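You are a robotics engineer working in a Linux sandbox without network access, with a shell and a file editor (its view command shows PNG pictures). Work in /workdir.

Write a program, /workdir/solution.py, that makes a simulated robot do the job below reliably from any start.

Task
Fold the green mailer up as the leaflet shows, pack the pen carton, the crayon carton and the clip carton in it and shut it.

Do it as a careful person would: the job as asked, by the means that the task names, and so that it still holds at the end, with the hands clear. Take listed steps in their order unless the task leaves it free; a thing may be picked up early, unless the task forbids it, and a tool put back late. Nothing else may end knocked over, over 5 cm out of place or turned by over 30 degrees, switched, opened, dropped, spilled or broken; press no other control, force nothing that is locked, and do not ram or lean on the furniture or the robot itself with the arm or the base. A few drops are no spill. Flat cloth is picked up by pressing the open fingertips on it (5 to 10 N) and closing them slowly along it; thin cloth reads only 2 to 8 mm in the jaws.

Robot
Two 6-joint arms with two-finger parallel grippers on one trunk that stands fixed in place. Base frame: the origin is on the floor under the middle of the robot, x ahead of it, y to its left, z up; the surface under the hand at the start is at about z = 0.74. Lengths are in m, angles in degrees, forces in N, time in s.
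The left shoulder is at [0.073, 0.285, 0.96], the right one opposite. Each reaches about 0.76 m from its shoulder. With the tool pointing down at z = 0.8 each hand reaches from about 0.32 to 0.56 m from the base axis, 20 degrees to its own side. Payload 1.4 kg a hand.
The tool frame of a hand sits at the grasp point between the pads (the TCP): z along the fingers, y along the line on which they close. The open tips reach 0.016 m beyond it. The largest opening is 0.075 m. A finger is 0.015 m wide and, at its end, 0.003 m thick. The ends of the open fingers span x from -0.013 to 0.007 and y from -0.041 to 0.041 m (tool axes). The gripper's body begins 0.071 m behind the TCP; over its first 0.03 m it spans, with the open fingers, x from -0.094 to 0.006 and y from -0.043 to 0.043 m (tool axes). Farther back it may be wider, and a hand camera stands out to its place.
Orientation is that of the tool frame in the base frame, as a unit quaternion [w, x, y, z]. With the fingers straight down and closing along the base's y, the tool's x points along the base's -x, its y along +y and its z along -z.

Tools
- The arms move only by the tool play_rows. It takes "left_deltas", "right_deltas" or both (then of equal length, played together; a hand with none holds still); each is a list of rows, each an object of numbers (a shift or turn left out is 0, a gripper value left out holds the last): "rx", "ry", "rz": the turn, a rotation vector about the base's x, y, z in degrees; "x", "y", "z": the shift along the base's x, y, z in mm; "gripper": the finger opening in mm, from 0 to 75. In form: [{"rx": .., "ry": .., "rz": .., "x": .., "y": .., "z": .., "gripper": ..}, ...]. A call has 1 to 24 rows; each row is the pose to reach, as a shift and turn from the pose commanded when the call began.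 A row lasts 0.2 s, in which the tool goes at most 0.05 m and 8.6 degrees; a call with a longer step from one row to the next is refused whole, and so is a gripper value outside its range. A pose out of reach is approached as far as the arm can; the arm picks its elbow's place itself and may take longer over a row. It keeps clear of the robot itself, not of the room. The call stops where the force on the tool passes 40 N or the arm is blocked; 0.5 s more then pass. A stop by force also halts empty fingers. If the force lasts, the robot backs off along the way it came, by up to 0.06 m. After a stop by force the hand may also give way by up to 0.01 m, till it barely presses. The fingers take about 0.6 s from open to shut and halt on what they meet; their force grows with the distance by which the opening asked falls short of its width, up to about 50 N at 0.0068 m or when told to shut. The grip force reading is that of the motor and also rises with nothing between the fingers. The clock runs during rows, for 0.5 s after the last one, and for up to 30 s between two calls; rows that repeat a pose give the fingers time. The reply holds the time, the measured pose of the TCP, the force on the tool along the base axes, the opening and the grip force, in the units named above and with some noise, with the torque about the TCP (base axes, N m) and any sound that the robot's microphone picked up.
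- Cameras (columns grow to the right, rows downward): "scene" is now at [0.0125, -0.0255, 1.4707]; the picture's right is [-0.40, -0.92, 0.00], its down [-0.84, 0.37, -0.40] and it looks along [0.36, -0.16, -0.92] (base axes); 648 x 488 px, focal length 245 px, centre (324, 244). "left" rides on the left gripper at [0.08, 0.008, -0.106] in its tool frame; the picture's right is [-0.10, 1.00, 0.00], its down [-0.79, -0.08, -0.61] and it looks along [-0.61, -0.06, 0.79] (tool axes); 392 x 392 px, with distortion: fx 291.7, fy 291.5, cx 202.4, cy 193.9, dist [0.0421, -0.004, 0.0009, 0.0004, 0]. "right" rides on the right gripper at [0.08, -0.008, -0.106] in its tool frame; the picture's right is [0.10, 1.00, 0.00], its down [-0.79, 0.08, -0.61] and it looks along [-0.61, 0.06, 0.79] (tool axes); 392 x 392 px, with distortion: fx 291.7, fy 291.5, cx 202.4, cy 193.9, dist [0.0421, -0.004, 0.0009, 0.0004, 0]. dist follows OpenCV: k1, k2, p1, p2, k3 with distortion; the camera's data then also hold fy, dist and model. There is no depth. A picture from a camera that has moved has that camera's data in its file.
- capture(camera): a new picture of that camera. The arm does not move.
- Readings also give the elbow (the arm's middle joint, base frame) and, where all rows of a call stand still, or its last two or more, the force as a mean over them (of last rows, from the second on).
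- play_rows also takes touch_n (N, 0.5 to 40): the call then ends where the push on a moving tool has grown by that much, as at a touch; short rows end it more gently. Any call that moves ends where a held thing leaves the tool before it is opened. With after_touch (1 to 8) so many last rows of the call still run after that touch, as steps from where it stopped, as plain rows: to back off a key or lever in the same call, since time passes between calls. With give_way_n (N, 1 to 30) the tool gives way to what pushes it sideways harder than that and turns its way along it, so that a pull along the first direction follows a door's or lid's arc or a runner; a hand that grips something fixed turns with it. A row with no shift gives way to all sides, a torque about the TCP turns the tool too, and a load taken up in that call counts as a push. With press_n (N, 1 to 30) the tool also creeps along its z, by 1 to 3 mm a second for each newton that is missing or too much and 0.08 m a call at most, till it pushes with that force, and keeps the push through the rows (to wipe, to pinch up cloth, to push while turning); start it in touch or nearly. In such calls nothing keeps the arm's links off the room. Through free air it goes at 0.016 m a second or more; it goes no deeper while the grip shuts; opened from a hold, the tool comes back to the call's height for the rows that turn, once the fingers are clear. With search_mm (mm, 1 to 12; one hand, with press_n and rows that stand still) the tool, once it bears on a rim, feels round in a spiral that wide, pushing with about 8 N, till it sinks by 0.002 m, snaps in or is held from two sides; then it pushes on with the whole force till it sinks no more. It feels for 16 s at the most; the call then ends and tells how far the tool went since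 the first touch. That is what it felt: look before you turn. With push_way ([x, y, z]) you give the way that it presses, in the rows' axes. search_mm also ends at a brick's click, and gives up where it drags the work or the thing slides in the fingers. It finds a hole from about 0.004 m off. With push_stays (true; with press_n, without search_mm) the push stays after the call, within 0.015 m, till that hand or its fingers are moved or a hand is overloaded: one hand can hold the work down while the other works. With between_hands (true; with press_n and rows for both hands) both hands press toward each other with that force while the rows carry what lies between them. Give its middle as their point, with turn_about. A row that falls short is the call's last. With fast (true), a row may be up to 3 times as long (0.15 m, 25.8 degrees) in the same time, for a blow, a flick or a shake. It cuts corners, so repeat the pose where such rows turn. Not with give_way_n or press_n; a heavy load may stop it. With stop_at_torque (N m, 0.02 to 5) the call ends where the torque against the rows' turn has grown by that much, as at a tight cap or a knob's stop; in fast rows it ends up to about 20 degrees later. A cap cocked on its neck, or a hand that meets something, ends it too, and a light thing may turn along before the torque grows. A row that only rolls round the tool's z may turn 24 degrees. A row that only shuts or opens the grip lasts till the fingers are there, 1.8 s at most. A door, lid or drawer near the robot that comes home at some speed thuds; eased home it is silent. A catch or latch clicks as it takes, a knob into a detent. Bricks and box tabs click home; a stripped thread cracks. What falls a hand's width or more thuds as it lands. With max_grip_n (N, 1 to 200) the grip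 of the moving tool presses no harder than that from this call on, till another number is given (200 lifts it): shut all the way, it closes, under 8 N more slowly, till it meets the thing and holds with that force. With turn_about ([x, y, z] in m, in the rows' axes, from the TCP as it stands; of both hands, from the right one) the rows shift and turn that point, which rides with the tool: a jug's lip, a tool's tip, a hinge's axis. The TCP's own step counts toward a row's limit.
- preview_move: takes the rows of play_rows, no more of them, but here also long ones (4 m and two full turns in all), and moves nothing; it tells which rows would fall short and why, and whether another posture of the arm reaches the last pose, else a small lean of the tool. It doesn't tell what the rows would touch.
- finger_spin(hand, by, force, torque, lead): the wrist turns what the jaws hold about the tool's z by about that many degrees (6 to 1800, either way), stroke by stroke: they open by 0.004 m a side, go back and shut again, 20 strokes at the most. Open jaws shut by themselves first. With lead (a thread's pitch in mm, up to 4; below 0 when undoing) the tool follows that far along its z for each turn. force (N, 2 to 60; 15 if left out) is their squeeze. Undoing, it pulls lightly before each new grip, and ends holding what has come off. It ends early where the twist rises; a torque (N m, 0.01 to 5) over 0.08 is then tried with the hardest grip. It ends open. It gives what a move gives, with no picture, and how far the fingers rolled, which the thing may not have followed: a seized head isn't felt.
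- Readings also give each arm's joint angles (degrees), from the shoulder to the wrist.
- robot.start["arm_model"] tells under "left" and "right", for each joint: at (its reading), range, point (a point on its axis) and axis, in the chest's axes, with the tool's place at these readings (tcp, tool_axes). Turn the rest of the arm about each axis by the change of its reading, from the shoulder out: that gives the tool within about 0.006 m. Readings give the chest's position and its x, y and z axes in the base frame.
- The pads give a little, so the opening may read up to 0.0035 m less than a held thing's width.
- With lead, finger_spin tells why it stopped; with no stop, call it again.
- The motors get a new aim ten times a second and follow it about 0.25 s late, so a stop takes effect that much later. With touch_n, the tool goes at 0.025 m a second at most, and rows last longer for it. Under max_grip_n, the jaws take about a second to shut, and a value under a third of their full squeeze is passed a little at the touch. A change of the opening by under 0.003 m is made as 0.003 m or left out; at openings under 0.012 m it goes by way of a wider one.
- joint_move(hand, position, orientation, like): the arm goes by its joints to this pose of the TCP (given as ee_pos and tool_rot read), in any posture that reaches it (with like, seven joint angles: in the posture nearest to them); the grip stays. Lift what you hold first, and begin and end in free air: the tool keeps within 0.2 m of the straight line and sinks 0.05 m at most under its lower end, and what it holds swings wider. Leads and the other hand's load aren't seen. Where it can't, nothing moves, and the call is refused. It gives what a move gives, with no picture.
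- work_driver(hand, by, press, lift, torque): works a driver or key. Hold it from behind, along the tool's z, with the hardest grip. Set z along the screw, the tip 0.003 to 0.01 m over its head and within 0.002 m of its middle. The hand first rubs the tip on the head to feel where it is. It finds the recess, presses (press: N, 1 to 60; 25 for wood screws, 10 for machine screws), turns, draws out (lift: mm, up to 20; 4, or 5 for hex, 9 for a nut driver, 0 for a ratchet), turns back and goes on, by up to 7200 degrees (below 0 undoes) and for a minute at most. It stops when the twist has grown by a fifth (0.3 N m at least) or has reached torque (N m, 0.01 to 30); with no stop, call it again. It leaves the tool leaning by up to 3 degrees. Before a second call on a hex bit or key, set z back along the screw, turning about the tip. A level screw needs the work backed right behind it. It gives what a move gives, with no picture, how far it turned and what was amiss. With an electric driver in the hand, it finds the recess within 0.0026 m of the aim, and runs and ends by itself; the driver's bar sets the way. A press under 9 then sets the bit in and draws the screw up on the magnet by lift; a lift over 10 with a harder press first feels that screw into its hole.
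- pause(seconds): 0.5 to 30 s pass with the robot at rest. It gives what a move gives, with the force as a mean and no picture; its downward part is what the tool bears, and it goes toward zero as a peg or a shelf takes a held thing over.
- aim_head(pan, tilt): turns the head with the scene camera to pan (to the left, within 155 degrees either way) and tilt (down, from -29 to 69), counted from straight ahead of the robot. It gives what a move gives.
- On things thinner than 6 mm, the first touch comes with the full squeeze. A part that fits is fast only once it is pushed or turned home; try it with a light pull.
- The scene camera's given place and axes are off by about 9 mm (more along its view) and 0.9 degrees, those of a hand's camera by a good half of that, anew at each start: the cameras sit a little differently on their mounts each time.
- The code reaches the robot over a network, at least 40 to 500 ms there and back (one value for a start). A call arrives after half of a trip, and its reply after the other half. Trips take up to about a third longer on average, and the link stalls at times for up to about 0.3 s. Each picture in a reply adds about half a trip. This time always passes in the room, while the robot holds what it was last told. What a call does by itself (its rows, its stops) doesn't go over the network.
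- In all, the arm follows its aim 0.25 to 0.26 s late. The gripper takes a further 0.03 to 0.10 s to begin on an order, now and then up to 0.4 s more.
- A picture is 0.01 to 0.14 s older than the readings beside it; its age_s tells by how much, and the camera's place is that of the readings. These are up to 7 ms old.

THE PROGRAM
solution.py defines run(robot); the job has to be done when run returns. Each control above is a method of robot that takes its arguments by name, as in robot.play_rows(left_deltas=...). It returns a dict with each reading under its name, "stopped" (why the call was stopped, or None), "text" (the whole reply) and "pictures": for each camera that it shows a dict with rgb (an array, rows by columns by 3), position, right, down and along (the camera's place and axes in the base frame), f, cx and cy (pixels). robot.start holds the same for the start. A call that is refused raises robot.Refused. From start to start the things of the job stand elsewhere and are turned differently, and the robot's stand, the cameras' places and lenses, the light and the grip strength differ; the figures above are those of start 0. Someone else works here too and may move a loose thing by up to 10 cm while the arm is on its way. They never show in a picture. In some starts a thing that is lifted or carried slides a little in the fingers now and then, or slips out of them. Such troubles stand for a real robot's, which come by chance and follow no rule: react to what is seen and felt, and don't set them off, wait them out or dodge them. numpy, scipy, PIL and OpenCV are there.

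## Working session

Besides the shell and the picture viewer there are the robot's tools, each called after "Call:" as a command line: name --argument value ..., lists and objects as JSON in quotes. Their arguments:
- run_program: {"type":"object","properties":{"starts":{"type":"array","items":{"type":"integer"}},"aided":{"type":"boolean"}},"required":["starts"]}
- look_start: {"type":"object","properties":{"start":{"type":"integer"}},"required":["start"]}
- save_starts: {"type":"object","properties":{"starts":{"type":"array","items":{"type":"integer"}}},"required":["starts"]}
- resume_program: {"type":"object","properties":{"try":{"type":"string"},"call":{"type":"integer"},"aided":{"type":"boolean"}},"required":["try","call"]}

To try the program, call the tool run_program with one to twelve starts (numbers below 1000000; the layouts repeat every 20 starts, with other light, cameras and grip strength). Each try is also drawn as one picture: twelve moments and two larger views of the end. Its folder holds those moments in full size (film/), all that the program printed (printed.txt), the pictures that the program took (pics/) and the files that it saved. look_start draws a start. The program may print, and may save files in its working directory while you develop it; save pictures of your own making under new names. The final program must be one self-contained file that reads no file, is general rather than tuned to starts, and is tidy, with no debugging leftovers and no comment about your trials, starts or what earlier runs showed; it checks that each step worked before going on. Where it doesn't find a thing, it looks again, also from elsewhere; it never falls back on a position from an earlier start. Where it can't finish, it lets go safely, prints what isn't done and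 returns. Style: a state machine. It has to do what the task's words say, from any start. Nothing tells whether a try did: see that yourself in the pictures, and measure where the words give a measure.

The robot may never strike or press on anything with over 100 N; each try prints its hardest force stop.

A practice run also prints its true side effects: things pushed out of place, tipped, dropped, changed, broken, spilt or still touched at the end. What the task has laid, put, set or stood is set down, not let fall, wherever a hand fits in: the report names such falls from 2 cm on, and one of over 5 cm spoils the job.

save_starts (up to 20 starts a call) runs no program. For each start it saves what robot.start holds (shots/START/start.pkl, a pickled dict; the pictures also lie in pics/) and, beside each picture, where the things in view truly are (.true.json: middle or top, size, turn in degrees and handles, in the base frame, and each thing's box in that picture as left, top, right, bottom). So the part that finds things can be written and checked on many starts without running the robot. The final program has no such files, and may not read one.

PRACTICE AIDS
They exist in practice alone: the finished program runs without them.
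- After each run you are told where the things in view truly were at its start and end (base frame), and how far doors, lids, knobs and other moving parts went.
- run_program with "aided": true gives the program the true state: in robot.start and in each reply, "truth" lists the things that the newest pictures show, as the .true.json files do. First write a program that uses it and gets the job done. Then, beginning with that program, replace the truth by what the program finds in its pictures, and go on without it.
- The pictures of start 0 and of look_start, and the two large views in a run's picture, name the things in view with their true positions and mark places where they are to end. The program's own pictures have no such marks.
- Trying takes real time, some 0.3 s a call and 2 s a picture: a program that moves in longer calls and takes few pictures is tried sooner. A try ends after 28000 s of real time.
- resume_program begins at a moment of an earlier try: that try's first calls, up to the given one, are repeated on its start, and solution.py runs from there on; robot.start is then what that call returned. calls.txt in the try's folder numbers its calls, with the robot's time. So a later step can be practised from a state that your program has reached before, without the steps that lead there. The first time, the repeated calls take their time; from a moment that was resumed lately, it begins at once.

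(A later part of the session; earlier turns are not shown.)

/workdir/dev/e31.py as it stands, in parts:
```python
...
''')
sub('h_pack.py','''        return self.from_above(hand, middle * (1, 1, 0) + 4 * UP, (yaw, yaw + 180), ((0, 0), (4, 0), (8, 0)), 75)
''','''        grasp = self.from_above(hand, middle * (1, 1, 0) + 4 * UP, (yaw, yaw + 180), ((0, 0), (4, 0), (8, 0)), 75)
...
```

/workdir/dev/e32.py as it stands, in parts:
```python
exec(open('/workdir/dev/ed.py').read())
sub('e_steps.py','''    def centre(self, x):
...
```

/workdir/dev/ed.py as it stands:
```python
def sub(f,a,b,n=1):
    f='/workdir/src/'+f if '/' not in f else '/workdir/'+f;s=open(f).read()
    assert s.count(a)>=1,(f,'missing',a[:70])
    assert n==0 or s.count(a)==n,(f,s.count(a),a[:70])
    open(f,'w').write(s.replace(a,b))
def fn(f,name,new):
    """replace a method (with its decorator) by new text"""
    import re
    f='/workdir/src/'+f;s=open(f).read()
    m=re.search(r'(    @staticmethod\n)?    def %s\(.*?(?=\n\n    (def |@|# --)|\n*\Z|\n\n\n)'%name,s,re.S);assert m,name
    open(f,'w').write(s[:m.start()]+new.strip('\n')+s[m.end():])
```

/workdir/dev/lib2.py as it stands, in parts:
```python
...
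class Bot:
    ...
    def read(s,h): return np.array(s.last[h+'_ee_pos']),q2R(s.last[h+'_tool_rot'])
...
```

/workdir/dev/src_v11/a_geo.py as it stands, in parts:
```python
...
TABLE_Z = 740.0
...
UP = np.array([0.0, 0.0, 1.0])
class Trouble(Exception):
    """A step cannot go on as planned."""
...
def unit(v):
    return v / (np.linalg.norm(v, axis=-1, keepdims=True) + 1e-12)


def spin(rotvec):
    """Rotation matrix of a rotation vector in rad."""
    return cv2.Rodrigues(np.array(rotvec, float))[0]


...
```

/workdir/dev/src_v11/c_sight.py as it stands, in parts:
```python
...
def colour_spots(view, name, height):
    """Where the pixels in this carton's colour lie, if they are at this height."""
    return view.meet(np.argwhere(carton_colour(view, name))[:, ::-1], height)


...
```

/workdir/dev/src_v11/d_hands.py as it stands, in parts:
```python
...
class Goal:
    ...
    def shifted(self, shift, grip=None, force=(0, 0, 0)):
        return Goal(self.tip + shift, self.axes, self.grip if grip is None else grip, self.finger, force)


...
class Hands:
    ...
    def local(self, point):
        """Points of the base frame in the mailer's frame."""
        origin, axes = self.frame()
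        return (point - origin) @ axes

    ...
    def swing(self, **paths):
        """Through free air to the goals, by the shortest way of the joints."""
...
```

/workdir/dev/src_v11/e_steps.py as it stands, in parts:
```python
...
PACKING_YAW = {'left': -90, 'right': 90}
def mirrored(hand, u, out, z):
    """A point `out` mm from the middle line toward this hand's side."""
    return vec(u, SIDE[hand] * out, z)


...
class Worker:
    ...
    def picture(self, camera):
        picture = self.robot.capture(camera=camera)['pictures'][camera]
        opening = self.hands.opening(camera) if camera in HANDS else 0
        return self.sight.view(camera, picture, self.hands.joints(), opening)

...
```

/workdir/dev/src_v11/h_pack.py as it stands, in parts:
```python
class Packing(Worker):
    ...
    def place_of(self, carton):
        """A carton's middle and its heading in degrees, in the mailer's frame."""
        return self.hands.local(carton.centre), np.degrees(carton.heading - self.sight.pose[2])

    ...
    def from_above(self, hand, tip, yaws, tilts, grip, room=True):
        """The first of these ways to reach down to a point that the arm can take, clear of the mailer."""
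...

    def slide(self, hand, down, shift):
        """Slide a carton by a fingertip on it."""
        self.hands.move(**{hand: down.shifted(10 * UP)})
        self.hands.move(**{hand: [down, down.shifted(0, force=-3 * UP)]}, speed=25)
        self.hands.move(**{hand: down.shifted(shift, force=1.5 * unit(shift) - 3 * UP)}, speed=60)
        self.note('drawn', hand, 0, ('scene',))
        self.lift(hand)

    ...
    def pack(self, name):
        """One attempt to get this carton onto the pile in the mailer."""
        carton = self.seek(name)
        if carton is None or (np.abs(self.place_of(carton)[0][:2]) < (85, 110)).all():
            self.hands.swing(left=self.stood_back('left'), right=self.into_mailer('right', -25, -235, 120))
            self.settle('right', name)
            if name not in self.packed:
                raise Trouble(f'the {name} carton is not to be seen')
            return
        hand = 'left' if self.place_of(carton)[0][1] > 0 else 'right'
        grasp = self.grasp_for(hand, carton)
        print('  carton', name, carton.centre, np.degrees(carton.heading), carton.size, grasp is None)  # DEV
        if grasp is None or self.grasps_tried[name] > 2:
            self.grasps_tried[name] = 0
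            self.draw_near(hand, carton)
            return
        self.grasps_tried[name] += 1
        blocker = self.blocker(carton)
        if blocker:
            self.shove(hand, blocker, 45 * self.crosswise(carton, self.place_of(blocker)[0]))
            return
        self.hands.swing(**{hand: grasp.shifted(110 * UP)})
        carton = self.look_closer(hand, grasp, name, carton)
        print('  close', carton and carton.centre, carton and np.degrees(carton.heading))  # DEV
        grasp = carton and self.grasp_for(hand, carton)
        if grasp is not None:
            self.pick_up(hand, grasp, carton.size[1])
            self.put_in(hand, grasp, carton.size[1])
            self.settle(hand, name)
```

View /workdir/runs/116_start4017/film.png

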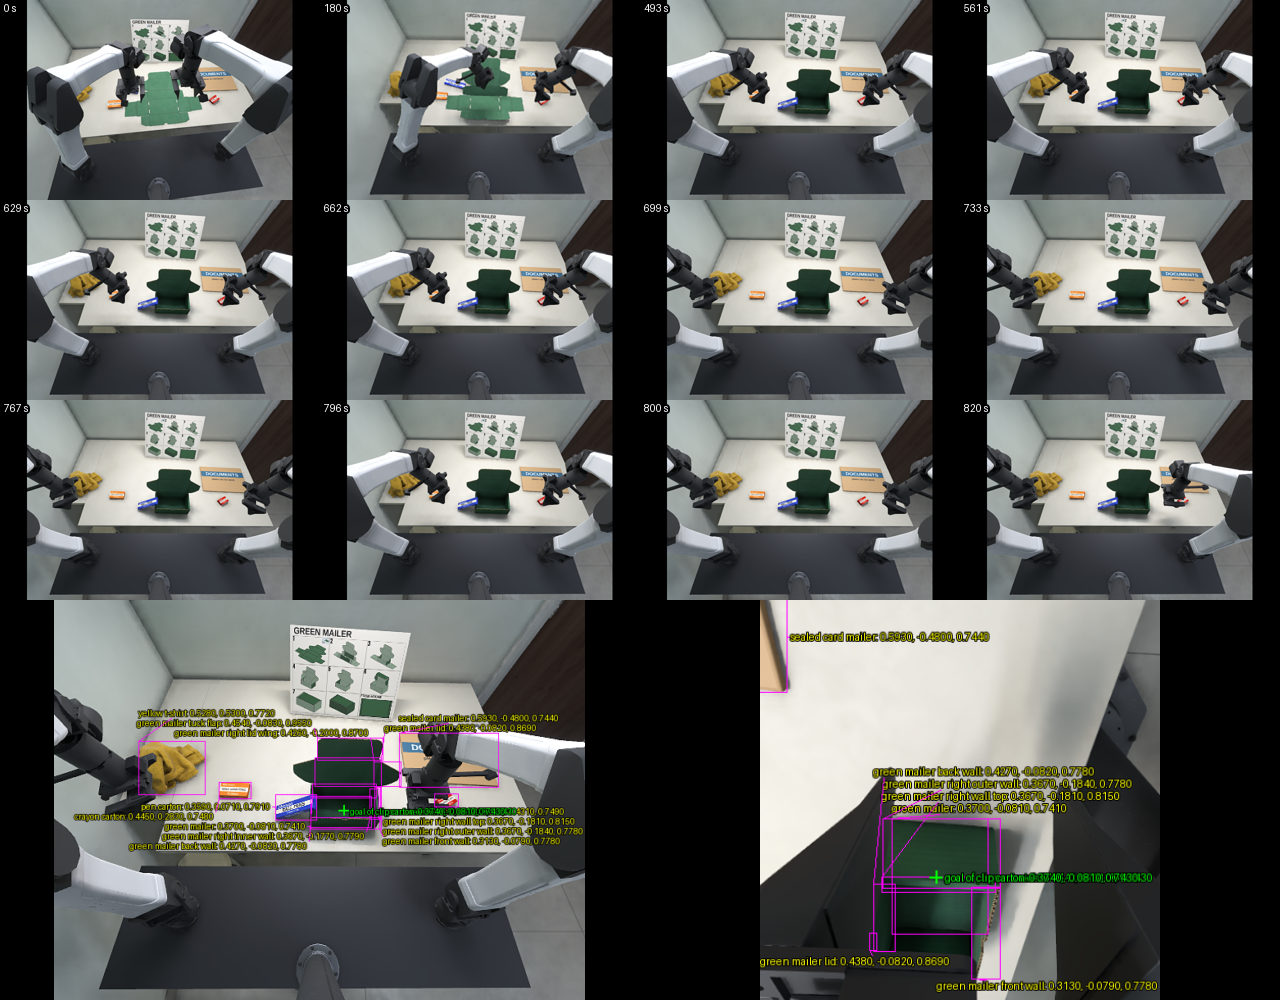

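```bash
cd /workdir; sed -n '/^class Carton/,$p' src/c_sight.py; grep -n "def colour_spots" -A22 src/c_sight.py | head -60; cat src/e_steps.py
```

```text
class Carton:
    """A carton that lies on a face: its middle, the heading of its length, and its size as it lies."""

    def __init__(self, centre, heading, size):
        self.centre, self.heading, self.size = centre, heading, vec(*size)

    def on_edge(self):
        return self.size[2] > self.size[1]

    def corners(self):
        signs = np.array([(i, j, k) for i in (-1, 1) for j in (-1, 1) for k in (-1, 1)])
        return self.centre + (signs * self.size / 2) @ spin(UP * self.heading).T

    def footprint(self):
        """Points that cover the place where it lies."""
        shares = np.mgrid[-0.5:0.5:15j, -0.5:0.5:5j, 0:1].reshape(3, -1).T
        return self.centre + (shares * self.size) @ spin(UP * self.heading).T


def fit_carton(view, pixels, size):
    """Lay a box of this size over the hull of these pixels; gives the Carton and its misfit in mm."""
    height = TABLE_Z + size[2] / 2
    ground = view.meet(pixels, height)[:, :2]
    (x, y), (a, b), angle = cv2.minAreaRect(np.float32(ground))
    heading = np.radians(angle + 90 * (b > a))
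    turns = np.arange(24) * np.pi / 12
    along = np.diff(view.project(vec([x, y, height], [x + np.cos(heading), y + np.sin(heading), height])), axis=0)[0]
    turns += np.arctan2(along[1], along[0])
    ways = np.c_[np.cos(turns), np.sin(turns)]
    ends = pixels[np.argmax(pixels @ ways.T, 0)]
    open_to_view = view.shows(ends + 2 * ways, 1)
    if open_to_view.sum() < 15:
        return None, np.inf
    ways, extent = ways[open_to_view], (ends * ways).sum(1)[open_to_view]
    mm = np.linalg.norm(vec(x, y, height) - view.eye) / view.focal[0]

    def misses(p):
        outline = view.project(Carton(vec(p[0], p[1], height), p[2], size).corners())
        return np.r_[(outline @ ways.T).max(0) - extent - p[3], 2 * (p[3] - 0.8)]
    best = least_squares(misses, [x, y, heading, 0.8], loss='soft_l1', x_scale=[1, 1, 0.02, 0.3])
    return Carton(vec(*best.x[:2], height), best.x[2], size), mm * np.sqrt(np.mean(best.fun ** 2))


def find_carton(view, name):
    """The carton of this name where it lies on the table, or None."""
    length, width, height = CARTONS[name]
    rows, cols = np.nonzero(carton_colour(view, name))
    pixels = np.c_[cols, rows].astype(float)
    ground = view.meet(pixels, TABLE_Z + height / 2)[:, :2]
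    near = (np.abs(ground - (480, 0)) < (400, 750)).all(1)
    pixels, cells = pixels[near], np.int32((ground[near] - (80, -750)) / 4)
    plan = np.zeros((201, 376), np.uint8)
    plan[cells[:, 0], cells[:, 1]] = 1
    stances = ((length, width, height), 0), ((length, height, width), 1), ((width, height, length), 1.5)
    best, least = None, 3.5
    for gap in (9, 25):                                   # glare may cut a carton's colour in two
        labels = cv2.connectedComponents(cv2.dilate(plan, np.ones((gap, gap))))[1][cells[:, 0], cells[:, 1]]
        for label in np.flatnonzero(np.bincount(labels) >= 25):
            for size, doubt in stances:
                carton, misfit = fit_carton(view, pixels[labels == label], size)
                if misfit + doubt < least:
                    best, least = carton, misfit + doubt
    return best
373:def colour_spots(view, name, height):
374-    """Where the pixels in this carton's colour lie, if they are at this height."""
375-    return view.meet(np.argwhere(carton_colour(view, name))[:, ::-1], height)
376-
377-
378-class Carton:
379-    """A carton that lies on a face: its middle, the heading of its length, and its size as it lies."""
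380-
381-    def __init__(self, centre, heading, size):
382-        self.centre, self.heading, self.size = centre, heading, vec(*size)
383-
384-    def on_edge(self):
385-        return self.size[2] > self.size[1]
386-
387-    def corners(self):
388-        signs = np.array([(i, j, k) for i in (-1, 1) for j in (-1, 1) for k in (-1, 1)])
389-        return self.centre + (signs * self.size / 2) @ spin(UP * self.heading).T
390-
391-    def footprint(self):
392-        """Points that cover the place where it lies."""
393-        shares = np.mgrid[-0.5:0.5:15j, -0.5:0.5:5j, 0:1].reshape(3, -1).T
394-        return self.centre + (shares * self.size) @ spin(UP * self.heading).T
395-
# ------------------------------------------------------------------- the job

CORNER_TILT = {'front': (90, 0, 52), 'back': (-84, 0, 55)}
SIDE_WALL = 'outer wall', 'wall top', 'inner wall'
LID_SHUT = 82
MOST_VISITS = {'pack': 20, 'recover': 14}
PACKING_YAW = {'left': -90, 'right': 90}


def mirrored(hand, u, out, z):
    """A point `out` mm from the middle line toward this hand's side."""
    return vec(u, SIDE[hand] * out, z)


def lean(hand, yaw, ahead, inward):
    """Tool axes as given for the right hand, mirrored for the left one."""
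    return aim(-SIDE[hand] * yaw, ahead, -SIDE[hand] * inward)


def pointing(way, camera_side):
    """Tool axes with the fingers along `way` and the camera toward `camera_side`."""
    z = unit(vec(*way))
    x = unit(vec(*camera_side) - z * (z @ camera_side))
    return np.c_[x, np.cross(z, x), z]


def blend(x, *knots):
    """Linear interpolation between knots (x, value, ...)."""
    knots = np.array(knots, float)
    return vec(*(np.interp(x, knots[:, 0], column) for column in knots.T[1:]))


def ramp(x, *knots):
    """Linear interpolation between knots (x, value)."""
    return blend(x, *knots)[0]


def on_wall(hinge, angle, radius, v):
    """A point on a wall that turns about the line u = hinge, and the way it moves there.

    The angle counts from the +u direction upward.
    """
    a = np.radians(angle)
    return vec(hinge + radius * np.cos(a), v, BOARD / 2 + radius * np.sin(a)), vec(-np.sin(a), 0, np.cos(a))


class Worker:
    """Looking at the mailer, holding it, sliding it and pushing its flaps: what all steps share."""

    def __init__(self, robot):
        self.robot = robot
        self.sight = Sight(robot.start)
        self.hands = Hands(robot, self.sight)
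        self.home, self.edge = None, None
        self.locked, self.packed = {}, []
        self.neighbours, self.grasps_tried = [], Counter()

    def picture(self, camera):
        picture = self.robot.capture(camera=camera)['pictures'][camera]
        opening = self.hands.opening(camera) if camera in HANDS else 0
        return self.sight.view(camera, picture, self.hands.joints(), opening)

    def angle(self, hinge):
        return self.sight.angles[hinge]

    def track(self, guesses=(), hands=(), spread=8):
        """Find the mailer's pose and creases anew, from the best of these guesses of what has changed.

        Gives the share of its outline that fits the pictures.
        """
        angles = self.sight.angles
        self.sight.expect({name: 0 for name in HINGES if abs(angles[name]) < 4}, 1.5)
        self.sight.expect({name: angles[name] for name in HINGES if abs(angles[name]) >= 4}, 3)
        self.sight.expect(self.locked, 0.7)
        return self.sight.track([self.picture(camera) for camera in ('scene', *hands)], guesses or [{}], spread)

    def look(self, *guesses, hands=(), spread=8):
        if self.track(guesses, hands, spread) < 0.25:
            raise Trouble('the mailer is lost from sight')

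    def inspect(self, *guesses):
        """Look with the hands clear and with all cameras, if need be from elsewhere too."""
        for goal in (self.aside, self.stood_back):
            self.hands.swing(**{hand: goal(hand) for hand in HANDS})
            if self.track(guesses, HANDS) > 0.5:
                return
        raise Trouble('the mailer cannot be made out')

    def approach(self, **goals):
        """Swing to these goals, and again if the mailer has been moved meanwhile."""
        for _ in range(3):
            before = self.sight.pose.copy()
            self.hands.swing(**goals)
            self.look()
            if (np.abs(self.sight.pose - before) < (12, 12, 0.1)).all():
                return
        raise Trouble('the mailer does not lie still')

    def require(self, hinge, least):
        if self.angle(hinge) < least:
            raise Trouble(f'the {hinge} stands at only {self.angle(hinge):.0f} degrees')

    def require_card(self, hand, panel):
        if not 1 < self.hands.opening(hand) < 13:
            raise Trouble(f'the {panel} is not between the fingers')

    def aside(self, hand):
        return self.clear_of_trunk(Goal(mirrored(hand, -40, 260, 170), lean(hand, 70, 0, 30), 75))

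    def over_table(self, hand, x, out, z, *tilt):
        """A goal that is given in the base frame, with z over the table."""
        tip = self.hands.local(mirrored(hand, x, out, TABLE_Z + z))
        return Goal(tip, self.hands.frame()[1].T @ lean(hand, *tilt), 75)

    def stood_back(self, hand):
        return self.over_table(hand, 270, 430, 200, 70, 0, 10)

    def survey(self):
        self.sight = self.hands.sight = Sight(self.robot.start)
        self.sight.loosen((330, 0, 0))
        for tilt, x in ((62, 270), (52, 220)):
            self.robot.aim_head(pan=0, tilt=tilt)
            self.hands.swing(**{hand: self.over_table(hand, x, 400, 200, 70, 0, 15) for hand in HANDS})
            view = self.picture('scene')
            self.sight.loosen(self.sight.search(view, np.radians(np.arange(-40, 41, 4))))
            if self.sight.fit([view]) > 0.5:
                return
        raise Trouble('the mailer is not to be seen')

    def calibrate(self):
        """Picture the flat blank from many postures, to learn how the arms and cameras are off."""
        stations = [((-20, 190, 150), (0, 0, 15)), ((130, 130, 70), (0, 25, 10)), ((10, 230, 60), (0, 0, 10)),
                    ((0, 130, 120), (0, 10, 50)), ((30, 150, 90), (-70, 0, 45)), ((-60, 130, 60), (90, 10, 10)),
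                    ((0, 150, 70), (80, 10, 30))]
        shots = []
        for place, tilt in stations:
            self.hands.swing(**{hand: self.clear_of_trunk(Goal(mirrored(hand, *place), lean(hand, *tilt), 75))
                                for hand in HANDS})
            shots.append([self.picture(hand) for hand in HANDS])
        for k, hand in enumerate(HANDS):
            self.sight.fit_fingertips(hand, [views[k] for views in shots], self.hands.opening(hand))
        shares = [self.sight.fit(shots[0], (30, 25, 20, 14, 10, 7, 5, 4, 3))]
        shares += [self.sight.fit(views) for views in shots[1:]]
        print('shares', np.round(shares, 2) * 100, np.degrees([self.sight.offsets(h) for h in HANDS]).ravel())  # DEV
        before = self.sight.pose.copy()
        self.inspect()
        if np.mean(shares) < 0.6 or np.linalg.norm((self.sight.pose - before)[:2]) > 8:
            raise Trouble('the pictures of the blank do not agree')
        self.edge = table_edge(self.picture('scene'))
        self.home = self.sight.pose.copy()

    def clear_of_trunk(self, goal):
        """The goal, taken at the work place if the blank lies far from it."""
        x, y, yaw = self.sight.pose
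        return Goal(self.hands.local(vec(np.clip(x, 320, 390), np.clip(y, -70, 60), TABLE_Z) + goal.tip),
                    spin(-UP * yaw) @ goal.axes, goal.grip)

    def hold(self, hand, u, out, tilt, force=20, brace=(0, 0), guess=None):
        """Press the mailer down with shut fingers, and see where that has left it."""
        down = Goal(mirrored(hand, u, out, BOARD), lean(hand, *tilt), 0)
        if guess is None:
            self.approach(**{hand: down.shifted(120 * UP)})
        else:
            self.hands.swing(**{hand: down.shifted(120 * UP)})
        self.hands.move(**{hand: down.shifted(8 * UP)})
        self.hands.move(**{hand: [down, down.shifted(0, force=-8 * UP)]}, speed=25)
        self.hands.press(hand, vec(*brace, -force))
        self.look(guess or {})
        miss = self.hands.tip(hand) - down.tip
        print('    held at', miss)  # DEV
        if np.linalg.norm(miss) > 32 or miss[2] < -10:
            raise Trouble('the mailer is not where the hand holds it')

    def unhold(self, hand):
        self.hands.ease(hand)
        self.lift(hand, height=120)
        self.hands.resync(hand)

    def withdraw(self, hand):
        """Let go with this hand, wherever it is: open it, draw it back along its fingers and out to its side."""
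        if self.hands.arms[hand].pressing is not None:
            self.attempt(self.hands.ease, hand)
        tip, axes, opening = self.hands.tip(hand), self.hands.tool(hand)[1], self.hands.opening(hand)
        grip = opening + 22 if opening < 14 else opening + 12
        here, back = Goal(tip, axes, grip), Goal(tip - 120 * axes[:, 2], axes, grip)
        out = Goal(mirrored(hand, np.clip(back.tip[0], -40, 120), 250, max(back.tip[2], 150)), axes, grip)
        if tip[2] < 140 or abs(tip[1]) < 200:
            loosened = [here.shifted(0, opening), here.shifted(-4 * axes[:, 2]), here.shifted(-12 * axes[:, 2])]
            self.attempt(self.hands.move, speed=25, options={'max_grip_n': 200}, **{hand: loosened})
            if not self.attempt(self.hands.move, speed=60, **{hand: back}):
                self.attempt(self.lift, hand, height=max(tip[2] + 60, 130))
            self.attempt(self.hands.move, **{hand: out})
        self.attempt(self.hands.resync, hand)

    def attempt(self, step, *args, **how):
        """Whether this step went through."""
        try:
            step(*args, **how)
        except (Trouble, self.robot.Refused):
            return False
        return True

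    def lift(self, *hands, height=110):
        starts = {hand: self.hands.planned(hand) for hand in hands}
        self.hands.move(**{hand: [start.shifted(rise * UP) for rise in (0, 8, height - start.tip[2])]
                           for hand, start in starts.items()})

    def drag(self, pose, press=4.0, friction=0.45):
        """Slide the blank toward this pose with both hands' fingertips on its floor."""
        spots = {hand: mirrored(hand, np.clip(300 - self.sight.pose[0], -10, 45), 95, BOARD) for hand in HANDS}
        tilt = {hand: lean(hand, 80, 5, 15) for hand in HANDS}
        self.approach(**{h: Goal(spots[h] + 100 * UP, tilt[h], 0) for h in HANDS})
        shift, yaw = self.hands.local(vec(*pose[:2], TABLE_Z)), pose[2] - self.sight.pose[2]
        self.hands.move(**{h: Goal(spots[h] + 8 * UP, tilt[h], 0) for h in HANDS})
        self.hands.move(**{h: [Goal(spots[h], tilt[h], 0), Goal(spots[h], tilt[h], 0, force=-press * UP)]
                           for h in HANDS}, speed=25)
        ends = {h: spin(UP * yaw) @ (self.hands.tip(h) * (1, 1, 0) + BOARD * UP) + shift for h in HANDS}
        ends = {h: end + 6 * unit((end - self.hands.tip(h)) * (1, 1, 0)) for h, end in ends.items()}
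        for _ in range(3):
            misses = {h: (ends[h] - self.hands.tip(h)) * (1, 1, 0) for h in HANDS}
            if max(np.linalg.norm(miss) for miss in misses.values()) < 8:
                break
            self.hands.move(**{h: Goal(ends[h], spin(UP * yaw) @ tilt[h], 0,
                                       force=press * (friction * miss / max(np.linalg.norm(miss), 8) - UP))
                               for h, miss in misses.items()}, speed=80)
            friction += 0.1
        self.lift(*HANDS)
        self.sight.loosen(pose)

    def work_place(self, x, aside=0, room=72):
        """A pose for the mailer at this distance, with `room` to the table's edge, clear of what lies to its right."""
        return vec(max(x, self.edge + room), max(self.home[1], -35) + aside, 0)

    def centre(self, x, room):
        """Bring the blank to its work place, square and between the arms."""
        target = self.work_place(x, room=room)
        for slack in (1, 1, 1.3, 1.6, 2):
            there = (np.abs(self.sight.pose - target) < slack * vec(12, 20, 0.08)).all()
            if there and self.sight.pose[0] > self.edge + room - 12:
                return
            self.drag(target)
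            self.inspect()
        raise Trouble('the blank will not slide')

    def carry(self, hand, grasp, pose):
        """Slide the mailer to this pose with the hand that has it in this grasp."""
        self.sight.loosen(pose)
        self.hands.move(**{hand: grasp}, speed=60, rate=15)

    def push_round(self, hand, flap, goal_at, stops):
        """Push a flap to one angle after the other, and follow the mailer where it yields.

        The other hand braces it; gives the goal at which that hand rests afterwards.
        """
        grasp, frame, angle = self.hands.planned(OTHER[hand]), self.hands.frame(), self.angle(flap)
        for stop in stops:
            if stop > angle + 8:
                goals, rest = [goal_at((angle + stop) / 2), goal_at(stop)], self.hands.renewed(grasp, frame)
                braces = [Goal(rest.tip, spin(-UP * np.cross(goal.tip - rest.tip, goal.force)[2] / 12000) @ rest.axes,
                               0, 0, rest.force - goal.force) for goal in goals]
                self.hands.move(**{hand: goals, OTHER[hand]: braces}, speed=22)
                self.look({flap: stop}, spread=5)
                print('     tip', self.hands.tip(hand, goals[1].finger) - goal_at(stop).tip)  # DEV
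                angle = stop
        return self.hands.renewed(grasp, frame)

    def sweep(self, hand, goal_at, start, end, step=18, most=6.0):
        """Push a flap from angle to angle, following it and pushing harder where it stalls.

        goal_at(angle, extra) is the finger's goal with `extra` newtons more than usual.
        """
        angles = np.arange(start - 30, end + 20, 1.0)
        tips = np.array([goal_at(a, 0).tip for a in angles])
        angle, extra = start, 0.0
        for _ in range(int((end - start) / step) + 7):
            aimed = min(angle + step, end + 2)
            goal = goal_at(aimed, extra)
            self.hands.move(**{hand: goal}, speed=80)
            angle = angles[np.linalg.norm(tips - self.hands.tip(hand, goal.finger), axis=1).argmin()]
            self.note(f'  a{angle:.0f}/{aimed:.0f}+{extra:.1f}', hand, goal.finger, ('scene',))
            if angle > end - 3:
                break
            extra = np.clip(extra + 0.15 * (aimed - angle - 2), -2, most)

    def peel(self, hand, edge, inward, length, axes, grip, top=45, push=6.5, lift=2.5):
        """Lift a flat flap by the friction of a finger that is pushed against its edge."""
        edge, d = vec(*edge, 0), vec(*inward, 0)
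        finger = -int(np.sign(axes[:, 1] @ d))

        def go(*steps, **how):
            self.hands.move(**{hand: [Goal(tip, axes, grip, finger, force) for tip, force in steps]}, **how)
            return self.hands.tip(hand, finger)
        free, start = np.zeros(3), edge - 7 * d
        go((start - 3 * d + 40 * UP, free), (start + 8 * UP, free))
        edge[2] = go((start, free), (start, -2 * UP), speed=25)[2]
        self.note('landed', hand, finger)
        go(*[(edge + 2 * d, 0.4 * push * d - 2 * UP)] * 2)
        self.note('slid', hand, finger)
        edge = go(*[(edge + 2 * d, push * d - 2.5 * UP)] * 2)
        self.note('engaged', hand, finger)
        path = []
        for t in np.radians(np.arange(7.5, top + 1, 7.5)):
            out, up = -d * np.cos(t) + UP * np.sin(t), d * np.sin(t) + UP * np.cos(t)
            path.append((edge + length * d + length * out, -push * out + lift * up))
        tip = go(*path)
        self.note('peeled', hand, finger)
        return tip, finger
```

```bash
cd /workdir; cat src/d_hands.py; sed -n 1,60p src/a_geo.py
```

```text
# -------------------------------------------------------------------- moving

class Goal:
    """Where a fingertip is to be (mailer frame), and the force it is to exert.

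    finger: 0 for the point between the tips, +1 or -1 for the pad of the finger
    on that side of the tool's y.
    """

    def __init__(self, tip, axes, grip, finger=0, force=(0, 0, 0)):
        self.tip, self.axes, self.grip = vec(*tip), axes, grip
        self.finger, self.force = finger, vec(*force)

    def shifted(self, shift, grip=None, force=(0, 0, 0)):
        return Goal(self.tip + shift, self.axes, self.grip if grip is None else grip, self.finger, force)


class Arm:
    """What one arm was last told: q without, and cmd with the give of its joints."""

    def __init__(self, hand, reply):
        self.hand, self.grip, self.pressing = hand, 1000 * reply[hand + '_gripper_width'], None
        self.restart(reply)

    def restart(self, reply):
        self.q = read_joints(reply, self.hand)
        self.cmd = read_pose(reply, self.hand)
        self.force, self.drag = np.zeros(3), np.zeros(6)

    def order(self, q, push):
        """Joint command that reaches q against friction and the joint torques push."""
        self.drag = np.clip(self.drag + (q - self.q) / np.radians(0.25), -1, 1)
        self.q = q
        return np.clip(q + self.drag * JOINT_DRAG + push / JOINT_STIFFNESS, JOINT_MIN, JOINT_MAX)


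class Hands:
    """Both arms, moved in the mailer's frame with the calibration applied."""
    ROW_S = 0.2
    MAX_GIVE = 27.0

    def __init__(self, robot, sight):
        self.robot, self.sight, self.reply = robot, sight, robot.start
        self.arms = {hand: Arm(hand, robot.start) for hand in HANDS}
        self.sounds, self.carrying = [], None

    def joints(self):
        return {hand: read_joints(self.reply, hand) for hand in HANDS}

    def frame(self):
        return vec(*self.sight.pose[:2], TABLE_Z), spin(UP * self.sight.pose[2])

    def local(self, point):
        """Points of the base frame in the mailer's frame."""
        origin, axes = self.frame()
        return (point - origin) @ axes

    def renewed(self, goal, frame):
        """A goal that was given in an earlier frame of the mailer, in the present one."""
        change, tip = self.frame()[1].T @ frame[1], self.local(frame[0] + frame[1] @ goal.tip)
        return Goal(tip, change @ goal.axes, goal.grip, goal.finger, change @ goal.force)

    def tool(self, hand, planned=False):
        """The TCP and the tool's axes in the mailer's frame."""
        q = self.arms[hand].q if planned else read_joints(self.reply, hand)
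        p, R = forward(hand, q + self.sight.offsets(hand))[:2]
        return self.local(p), self.frame()[1].T @ R

    def planned(self, hand):
        """The goal that this hand is keeping."""
        (p, R), arm = self.tool(hand, planned=True), self.arms[hand]
        return Goal(p + R @ TIP, R, arm.grip, 0, arm.force)

    def tip(self, hand, finger=0):
        p, R = self.tool(hand)
        return p + R @ (TIP + vec(0, finger * self.opening(hand) / 2, 0))

    def opening(self, hand):
        return 1000 * self.reply[hand + '_gripper_width']

    def solve(self, hand, tip, R, point, q, leeway=20):
        origin, axes = self.frame()
        q, miss, slant = inverse(hand, origin + axes @ tip, axes @ R, q, point, self.sight.offsets(hand), np.radians(2))
        if miss > 3 or slant > leeway:
            raise Trouble(f'the {hand} hand cannot reach {np.round(tip)}')
        return q

    def posture(self, hand, goal, leeway=20):
        point = TIP + vec(0, goal.finger * goal.grip / 2, 0)
        seed = np.radians([20, 35, 85, 60, 90, 0])
        return self.solve(hand, goal.tip, goal.axes, point, seed, leeway)

    def torques(self, hand, q, point, force):
        """Joint torques of a force at this point of the tool, limited by the arm's give."""
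        force, sinking = self.frame()[1] @ force, compliance(hand, q, point)[2]
        excess = max(0, -sinking @ force - self.MAX_GIVE)
        return levers(hand, q, point) @ (force + UP * excess / sinking[2])

    @staticmethod
    def fractions(count, last):
        """Shares of a leg at which its rows lie; the last leg ends gently."""
        shares = list(np.arange(1, count + 1) / count)
        return shares[:-1] + [1 - 0.4 / count, 1 - 0.1 / count, 1] if last and count > 1 else shares

    def move(self, speed=120, rate=30, options=None, **paths):
        """Straight legs through the goals; both hands' legs run in step."""
        paths = {h: [g] if isinstance(g, Goal) else g for h, g in paths.items()}
        legs = len(next(iter(paths.values())))
        saved = {h: dict(vars(self.arms[h])) for h in paths}
        rows = {h: [] for h in paths}
        try:
            for k in range(legs):
                starts, count = {}, 1
                for hand, goals in paths.items():
                    goal, arm = goals[k], self.arms[hand]
                    p, R = self.tool(hand, planned=True)
                    tip = p + R @ (TIP + vec(0, goal.finger * arm.grip / 2, 0))
                    swing = rotvec(goal.axes @ R.T)
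                    starts[hand] = tip, R, swing, arm.grip, arm.force
                    count = max(count, np.linalg.norm(goal.tip - tip) / speed / self.ROW_S,
                                np.degrees(np.linalg.norm(swing)) / rate / self.ROW_S,
                                np.linalg.norm(goal.force - arm.force) / 6)
                for t in self.fractions(int(np.ceil(count - 0.05)), k == legs - 1):
                    for hand, goals in paths.items():
                        goal, arm = goals[k], self.arms[hand]
                        tip, R, swing, grip, force = starts[hand]
                        arm.grip, arm.force = grip + t * (goal.grip - grip), force + t * (goal.force - force)
                        point = TIP + vec(0, goal.finger * arm.grip / 2, 0)
                        q = self.solve(hand, tip + t * (goal.tip - tip), spin(swing * t) @ R, point, arm.q)
                        rows[hand].append((arm.order(q, self.torques(hand, q, point, arm.force)), arm.grip))
        except Trouble:
            for hand in paths:
                vars(self.arms[hand]).update(saved[hand])
            raise
        self.play(rows, options)

    def press(self, hand, force):
        """From a light touch, build up this force at the fingertips and keep it."""
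        arm, force = self.arms[hand], self.frame()[1] @ force
        give = compliance(hand, arm.q, TIP) @ force
        way = arm.pressing = unit(give)
        for _ in range(1 + int(np.linalg.norm(give) > 105)):
            self.send(press_n=float(way @ force), push_way=way.tolist(), push_stays=True,
                      **{hand + '_deltas': [{}] * 16})

    def ease(self, hand):
        """Take the press back, the way it was built up, till the fingertips come free."""
        arm, level = self.arms[hand], self.tip(hand)[2]
        way, arm.pressing = arm.pressing, None
        for _ in range(14):
            step = np.clip(3 * (self.reply[hand + '_ft_force'][2] - 3), 10, 45)
            self.reply = self.robot.play_rows(**{hand + '_deltas': [dict(zip('xyz', (-step * way).tolist()))]})
            if self.tip(hand)[2] > level + 7:
                break
        arm.restart(self.reply)

    def resync(self, hand):
        """In free air, bring the robot's command and our record of it together again."""
        reply = self.reply
        self.reply = self.robot.joint_move(hand=hand, position=reply[hand + '_ee_pos'],
                                           orientation=reply[hand + '_tool_rot'], like=reply[hand + '_joint angles'])
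        self.arms[hand].restart(reply)

    def swing(self, **paths):
        """Through free air to the goals, by the shortest way of the joints."""
        paths = {h: [g] if isinstance(g, Goal) else g for h, g in paths.items()}
        targets = {h: [self.posture(h, goal) for goal in goals] for h, goals in paths.items()}
        legs = len(next(iter(paths.values())))
        rows = {h: [] for h in paths}
        for k in range(legs):
            starts, count = {h: self.arms[h].q for h in paths}, 1
            for hand in paths:
                poses = [forward(hand, q)[:2] for q in np.linspace(starts[hand], targets[hand][k], 7)]
                count = max(count, *(6 * self.step_size(a, b) / 0.85 for a, b in zip(poses, poses[1:])))
            for t in self.fractions(int(np.ceil(count)), k == legs - 1):
                for hand in paths:
                    arm = self.arms[hand]
                    arm.grip, arm.force = paths[hand][k].grip, np.zeros(3)
                    q = starts[hand] + t * (targets[hand][k] - starts[hand])
                    rows[hand].append((arm.order(q, 0), arm.grip))
        self.play(rows)

    @staticmethod
    def step_size(a, b):
        """A step between two poses as a share of the longest row allowed."""
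        return max(np.linalg.norm(b[0] - a[0]) / 47, np.degrees(np.linalg.norm(rotvec(b[1] @ a[1].T))) / 8.2)

    def play(self, rows, options=None):
        """Play rows of (joint command, opening).

        Card that gives way between the fingers stops the call and slackens both
        arms; unless a load is carried, the rest of the rows is then played on.
        """
        poses = {h: [(*forward(h, q)[:2], grip) for q, grip in row] for h, row in rows.items()}
        for _ in range(4):
            wanted = {h: dict(vars(arm)) for h, arm in self.arms.items()}
            poses, done = self.subdivide(poses), 0
            total = len(next(iter(poses.values())))
            try:
                for chunk in np.array_split(np.arange(total), int(np.ceil(total / 24))):
                    self.send(**{h + '_deltas': self.deltas(h, [poses[h][i] for i in chunk]) for h in poses},
                              **(options or {}))
                    done += len(chunk)
                return
            except Slipped as stop:
                if self.carrying:
                    raise
                done = min(done + stop.row - 1, total - 1)
                poses = {h: row[done:] for h, row in poses.items()}
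                for hand, arm in self.arms.items():
                    if arm.pressing is None:
                        poses.setdefault(hand, [(*wanted[hand]['cmd'], arm.grip)] * (total - done))
                        vars(arm).update(wanted[hand], cmd=arm.cmd)
        raise Trouble('the card keeps slipping in the fingers')

    def subdivide(self, poses):
        """The same path, in steps that one row may take."""
        steps, last = {h: [] for h in poses}, {h: self.arms[h].cmd for h in poses}
        for row in zip(*poses.values()):
            ends = dict(zip(poses, row))
            parts = max(1, int(np.ceil(max(self.step_size(last[h], ends[h]) for h in poses))))
            for h, (p_end, R_end, grip) in ends.items():
                p, R = last[h][:2]
                steps[h] += [(p + t * (p_end - p), spin(rotvec(R_end @ R.T) * t) @ R, grip)
                             for t in np.arange(1, parts + 1) / parts]
            last = ends
        return steps

    def deltas(self, hand, poses):
        """Rows for these poses, counted from the pose last commanded."""
        (p0, R0), self.arms[hand].cmd = self.arms[hand].cmd, poses[-1][:2]
        return [dict(zip(('x', 'y', 'z', 'rx', 'ry', 'rz', 'gripper'),
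                         np.r_[p - p0, np.degrees(rotvec(R @ R0.T)), np.clip(grip, 0, 75)].tolist()))
                for p, R, grip in poses]

    def send(self, **call):
        try:
            self.reply = self.robot.play_rows(**call)
        except self.robot.Refused as refusal:
            why = str(refusal)
        else:
            self.sounds += [str(v) for k, v in self.reply.items() if 'sound' in k or 'heard' in k]
            why = self.reply['stopped'] or next((v for k, v in self.reply.items() if 'out of reach' in k), None)
        if why:
            for arm in self.arms.values():
                arm.restart(self.reply)
            if 'left the tool' in why:
                rows = re.findall(r'stopped in row (\d+)', ' '.join(self.reply))
                raise Slipped(int(rows[0]) if rows else 1)
            raise Trouble(f'a move was broken off: {why}')


"""Fold the green mailer, pack the three cartons in it and shut it.

Lengths are in mm and angles in degrees, except joint angles (rad). Work is
planned in the mailer's frame: u from the front wall toward the lid, v to the
left, z up from the table.
"""
import re
from collections import Counter

import cv2
import numpy as np
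from scipy.ndimage import map_coordinates
from scipy.optimize import least_squares
from scipy.spatial.transform import Rotation
from scipy.stats import theilslopes

TABLE_Z = 740.0
HANDS = ('left', 'right')
SIDE = {'left': 1, 'right': -1}
OTHER = {'left': 'right', 'right': 'left'}
AHEAD = {'front': -1, 'back': 1}
UP = np.array([0.0, 0.0, 1.0])


class Trouble(Exception):
    """A step cannot go on as planned."""


class Slipped(Trouble):
    """A move ended in this row because what lay between the fingers gave way."""

    def __init__(self, row):
        super().__init__('what was held has left the fingers')
        self.row = row


# ------------------------------------------------------------------ geometry

def vec(*values):
    return np.array(values, float)


def unit(v):
    return v / (np.linalg.norm(v, axis=-1, keepdims=True) + 1e-12)


def spin(rotvec):
    """Rotation matrix of a rotation vector in rad."""
    return cv2.Rodrigues(np.array(rotvec, float))[0]


def turn(*rotvec):
    """Rotation matrix of a rotation vector in degrees."""
    return spin(np.radians(rotvec))


def rotvec(R):
    return Rotation.from_matrix(R).as_rotvec()
```

```bash
cd /workdir; cp -r src dev/src_v11b; cat > /tmp/e.py <<'EOF'
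exec(open('dev/ed.py').read())
sub('h_pack.py','''    def slide(self, hand, down, shift):''','''    def slide(self, hand, down, shift):''')
fn('h_pack.py','shove','''    def slide_on_table(self, hand, spot, shift):
        """Reach for this spot of a carton on the table and slide it by this much."""
        down = self.from_above(hand, spot, (0, PACKING_YAW[hand], -PACKING_YAW[hand]),
                               [(tilt, inward) for inward in (0, 15, 30) for tilt in (0, 10, 20, 30, 40, 50)], 0)
        if down is None:
            raise Trouble('a carton lies out of reach')
        self.hands.swing(**{hand: down.shifted(100 * UP)})
        self.slide(hand, down, shift)

    def shove(self, hand, carton, shift):
        """Slide a carton by its leading end."""
        middle, heading = self.place_of(carton)
        along = spin(UP * np.radians(heading))[:, 0]
        lead = carton.size[0] / 2 - 25 if abs(along @ unit(shift)) > 0.8 else 0
        self.slide_on_table(hand, middle + along * lead * np.sign(along @ shift) + carton.size[2] / 2 * UP, shift)

    def draw_off(self, name):
        """If this carton leans on a side wall from outside, draw it off by its foot. Tells whether it did."""
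        spots = self.hands.local(colour_spots(self.picture('scene'), name, TABLE_Z + 18))
        spots = spots[(np.abs(spots[:, :2]) < (130, 280)).all(1)]
        out = np.abs(spots[:, 1])
        if (out > 135).sum() < 40:
            return False
        foot = np.median(spots[out > np.percentile(out, 65)], axis=0)
        hand = 'left' if foot[1] > 0 else 'right'
        self.slide_on_table(hand, foot, mirrored(hand, 0, 75, 0))
        return True
''')
sub('h_pack.py','''        if carton is None or (np.abs(self.place_of''','''        if carton is None and self.draw_off(name):
            return
        if carton is None or (np.abs(self.place_of''')
EOF
cat dev/ed.py; python3 /tmp/e.py; python3 dev/mk2.py exp 115_start4017 pack; grep -n CARTONS src/*.py | head -3
```

```text
def sub(f,a,b,n=1):
    f='/workdir/src/'+f if '/' not in f else '/workdir/'+f;s=open(f).read()
    assert s.count(a)>=1,(f,'missing',a[:70])
    assert n==0 or s.count(a)==n,(f,s.count(a),a[:70])
    open(f,'w').write(s.replace(a,b))
def fn(f,name,new):
    """replace a method (with its decorator) by new text"""
    import re
    f='/workdir/src/'+f;s=open(f).read()
    m=re.search(r'(    @staticmethod\n)?    def %s\(.*?(?=\n\n    (def |@|# --)|\n*\Z|\n\n\n)'%name,s,re.S);assert m,name
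    open(f,'w').write(s[:m.start()]+new.strip('\n')+s[m.end():])
resume 115_start4017 355
src/c_sight.py:359:CARTONS = {'pen': (150, 45, 16), 'crayon': (95, 52, 16), 'clip': (62, 40, 18)}
src/c_sight.py:423:    length, width, height = CARTONS[name]
src/h_pack.py:12:        return BOARD + sum(CARTONS[name][2] for name in self.packed)
```

Call:
resume_program --try "115_start4017" --call 355 --aided true

```text
start 4017: the program ran to its end; ended at 881 s after 495 calls; force stops 0; side effects: pk pens was dropped, not set down; pen carton was let fall 5 cm into its place; picture: runs/117_start4017/film.png
truly, at the start (base frame, m): green mailer middle [0.393, -0.077, 0.741], turned -90.0 degrees; pen carton middle [0.544, 0.161, 0.748], turned -101.0 degrees; green mailer inside top [0.397, -0.077, 0.743], turned -90.0 degrees; crayon carton middle [0.435, 0.24, 0.748], turned -90.0 degrees; clip carton middle [0.405, -0.431, 0.749], turned -60.0 degrees; green mailer left front ear middle [0.3, 0.047, 0.741], turned to -0.0 degrees (shut 90.0, open 0.0); green mailer left wall top middle [0.392, 0.102, 0.741], turned to 0.0 degrees (shut 90.0, open 0.0); green mailer left outer wall middle [0.392, 0.063, 0.741], turned to -0.0 degrees (shut 90.0, open 0.0); green mailer left inner wall middle [0.392, 0.142, 0.741], turned to 0.0 degrees (shut 90.0, open 0.0); green mailer left back ear middle [0.484, 0.048, 0.741], turned to 0.0 degrees (shut 90.0, open 0.0); green mailer front wall middle [0.3, -0.078, 0.741], turned to 0.0 degrees (shut 90.0, open 0.0); green mailer right front ear middle [0.302, -0.203, 0.741], turned to -0.0 degrees (shut 90.0, open 0.0); green mailer right outer wall middle [0.393, -0.218, 0.741], turned to -0.0 degrees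 (shut 90.0, open 0.0); green mailer right wall top middle [0.394, -0.257, 0.741], turned to 0.0 degrees (shut 90.0, open 0.0); green mailer back wall middle [0.486, -0.077, 0.741], turned to -0.0 degrees (shut 90.0, open 0.0); green mailer right inner wall middle [0.394, -0.297, 0.741], turned to 0.0 degrees (shut 90.0, open 0.0)
truly, at the end (base frame, m): green mailer middle [0.376, -0.103, 0.741], turned -89.0 degrees; pen carton middle [0.365, 0.031, 0.798], turned -89.0 degrees; green mailer inside top [0.38, -0.103, 0.743], turned -89.0 degrees; crayon carton middle [0.445, 0.283, 0.748], turned -92.0 degrees; clip carton middle [0.405, -0.431, 0.749], turned -60.0 degrees; green mailer right lid wing middle [0.436, -0.22, 0.87], turned to 17.4 degrees (shut 90.0, open 0.0); green mailer right wall top middle [0.377, -0.203, 0.815], turned to 89.6 degrees (shut 90.0, open 0.0); green mailer right front ear middle [0.345, -0.203, 0.777], turned to 89.6 degrees (shut 90.0, open 0.0); green mailer right outer wall middle [0.377, -0.206, 0.778], turned to 89.6 degrees (shut 90.0, open 0.0); green mailer right inner wall middle [0.377, -0.199, 0.779], turned to 89.8 degrees (shut 90.0, open 0.0); green mailer right back ear middle [0.408, -0.203, 0.777], turned to 89.6 degrees (shut 90.0, open 0.0); green mailer tuck flap middle [0.459, -0.102, 0.955], turned to -1.0 degrees (shut 90.0, open 0.0); green mailer lid middle [0.443, -0.102, 0.869], turned to -9.6 degrees (shut 90.0, open 0.0); green mailer front wall middle [0.319, -0.103, 0.778], turned to 89.4 degrees (shut 90.0, open 0.0); green mailer back wall middle [0.432, -0.102, 0.778], turned to 89.4 degrees (shut 90.0, open 0.0); green mailer left lid wing middle [0.441, 0.017, 0.868], turned to 1.2 degrees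 (shut 90.0, open 0.0)
truly, parts that move: green mailer left front ear turns from 90 (shut) to 0 (open) degrees: -0 at the start, -0 to 90 on the way, 90 at the end; green mailer left wall top turns from 90 (shut) to 0 (open) degrees: 0 at the start, 0 to 86 on the way, 85.9 at the end; green mailer left outer wall turns from 90 (shut) to 0 (open) degrees: -0 at the start, -0 to 90.3 on the way, 89.7 at the end; green mailer left inner wall turns from 90 (shut) to 0 (open) degrees: 0 at the start, 0 to 93.5 on the way, 93.5 at the end; green mailer left back ear turns from 90 (shut) to 0 (open) degrees: 0 at the start, 0 to 90 on the way, 90 at the end; green mailer front wall turns from 90 (shut) to 0 (open) degrees: 0 at the start, 0 to 89.4 on the way, 89.4 at the end; green mailer right front ear turns from 90 (shut) to 0 (open) degrees: -0 at the start, -0 to 89.6 on the way, 89.6 at the end; green mailer right outer wall turns from 90 (shut) to 0 (open) degrees: -0 at the start, -0 to 89.6 on the way, 89.6 at the end
Trouble in "pack": what was held has left the fingers
Trouble in "pack": what was held has left the fingers
Trouble in "pack": a carton lies out of reach
Trouble in "pack": a carton lies out of reach
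Trouble in "pack": a carton lies out of reach
Trouble in "pack": a carton lies out of reach
Trouble in "pack": a carton lies out of reach
Trouble in "pack": a carton lies out of reach
Trouble in "pack": a carton lies out of reach
Trouble in "pack": a carton lies out of reach
Trouble in "pack": a carton lies out of reach
END of patience
END 850 bw=89 fw=89 lwt=86 lid=-10 rbe=90 rfe=90 riw=90 rlw=17 row=90 rwt=90 @376,-103,1
```

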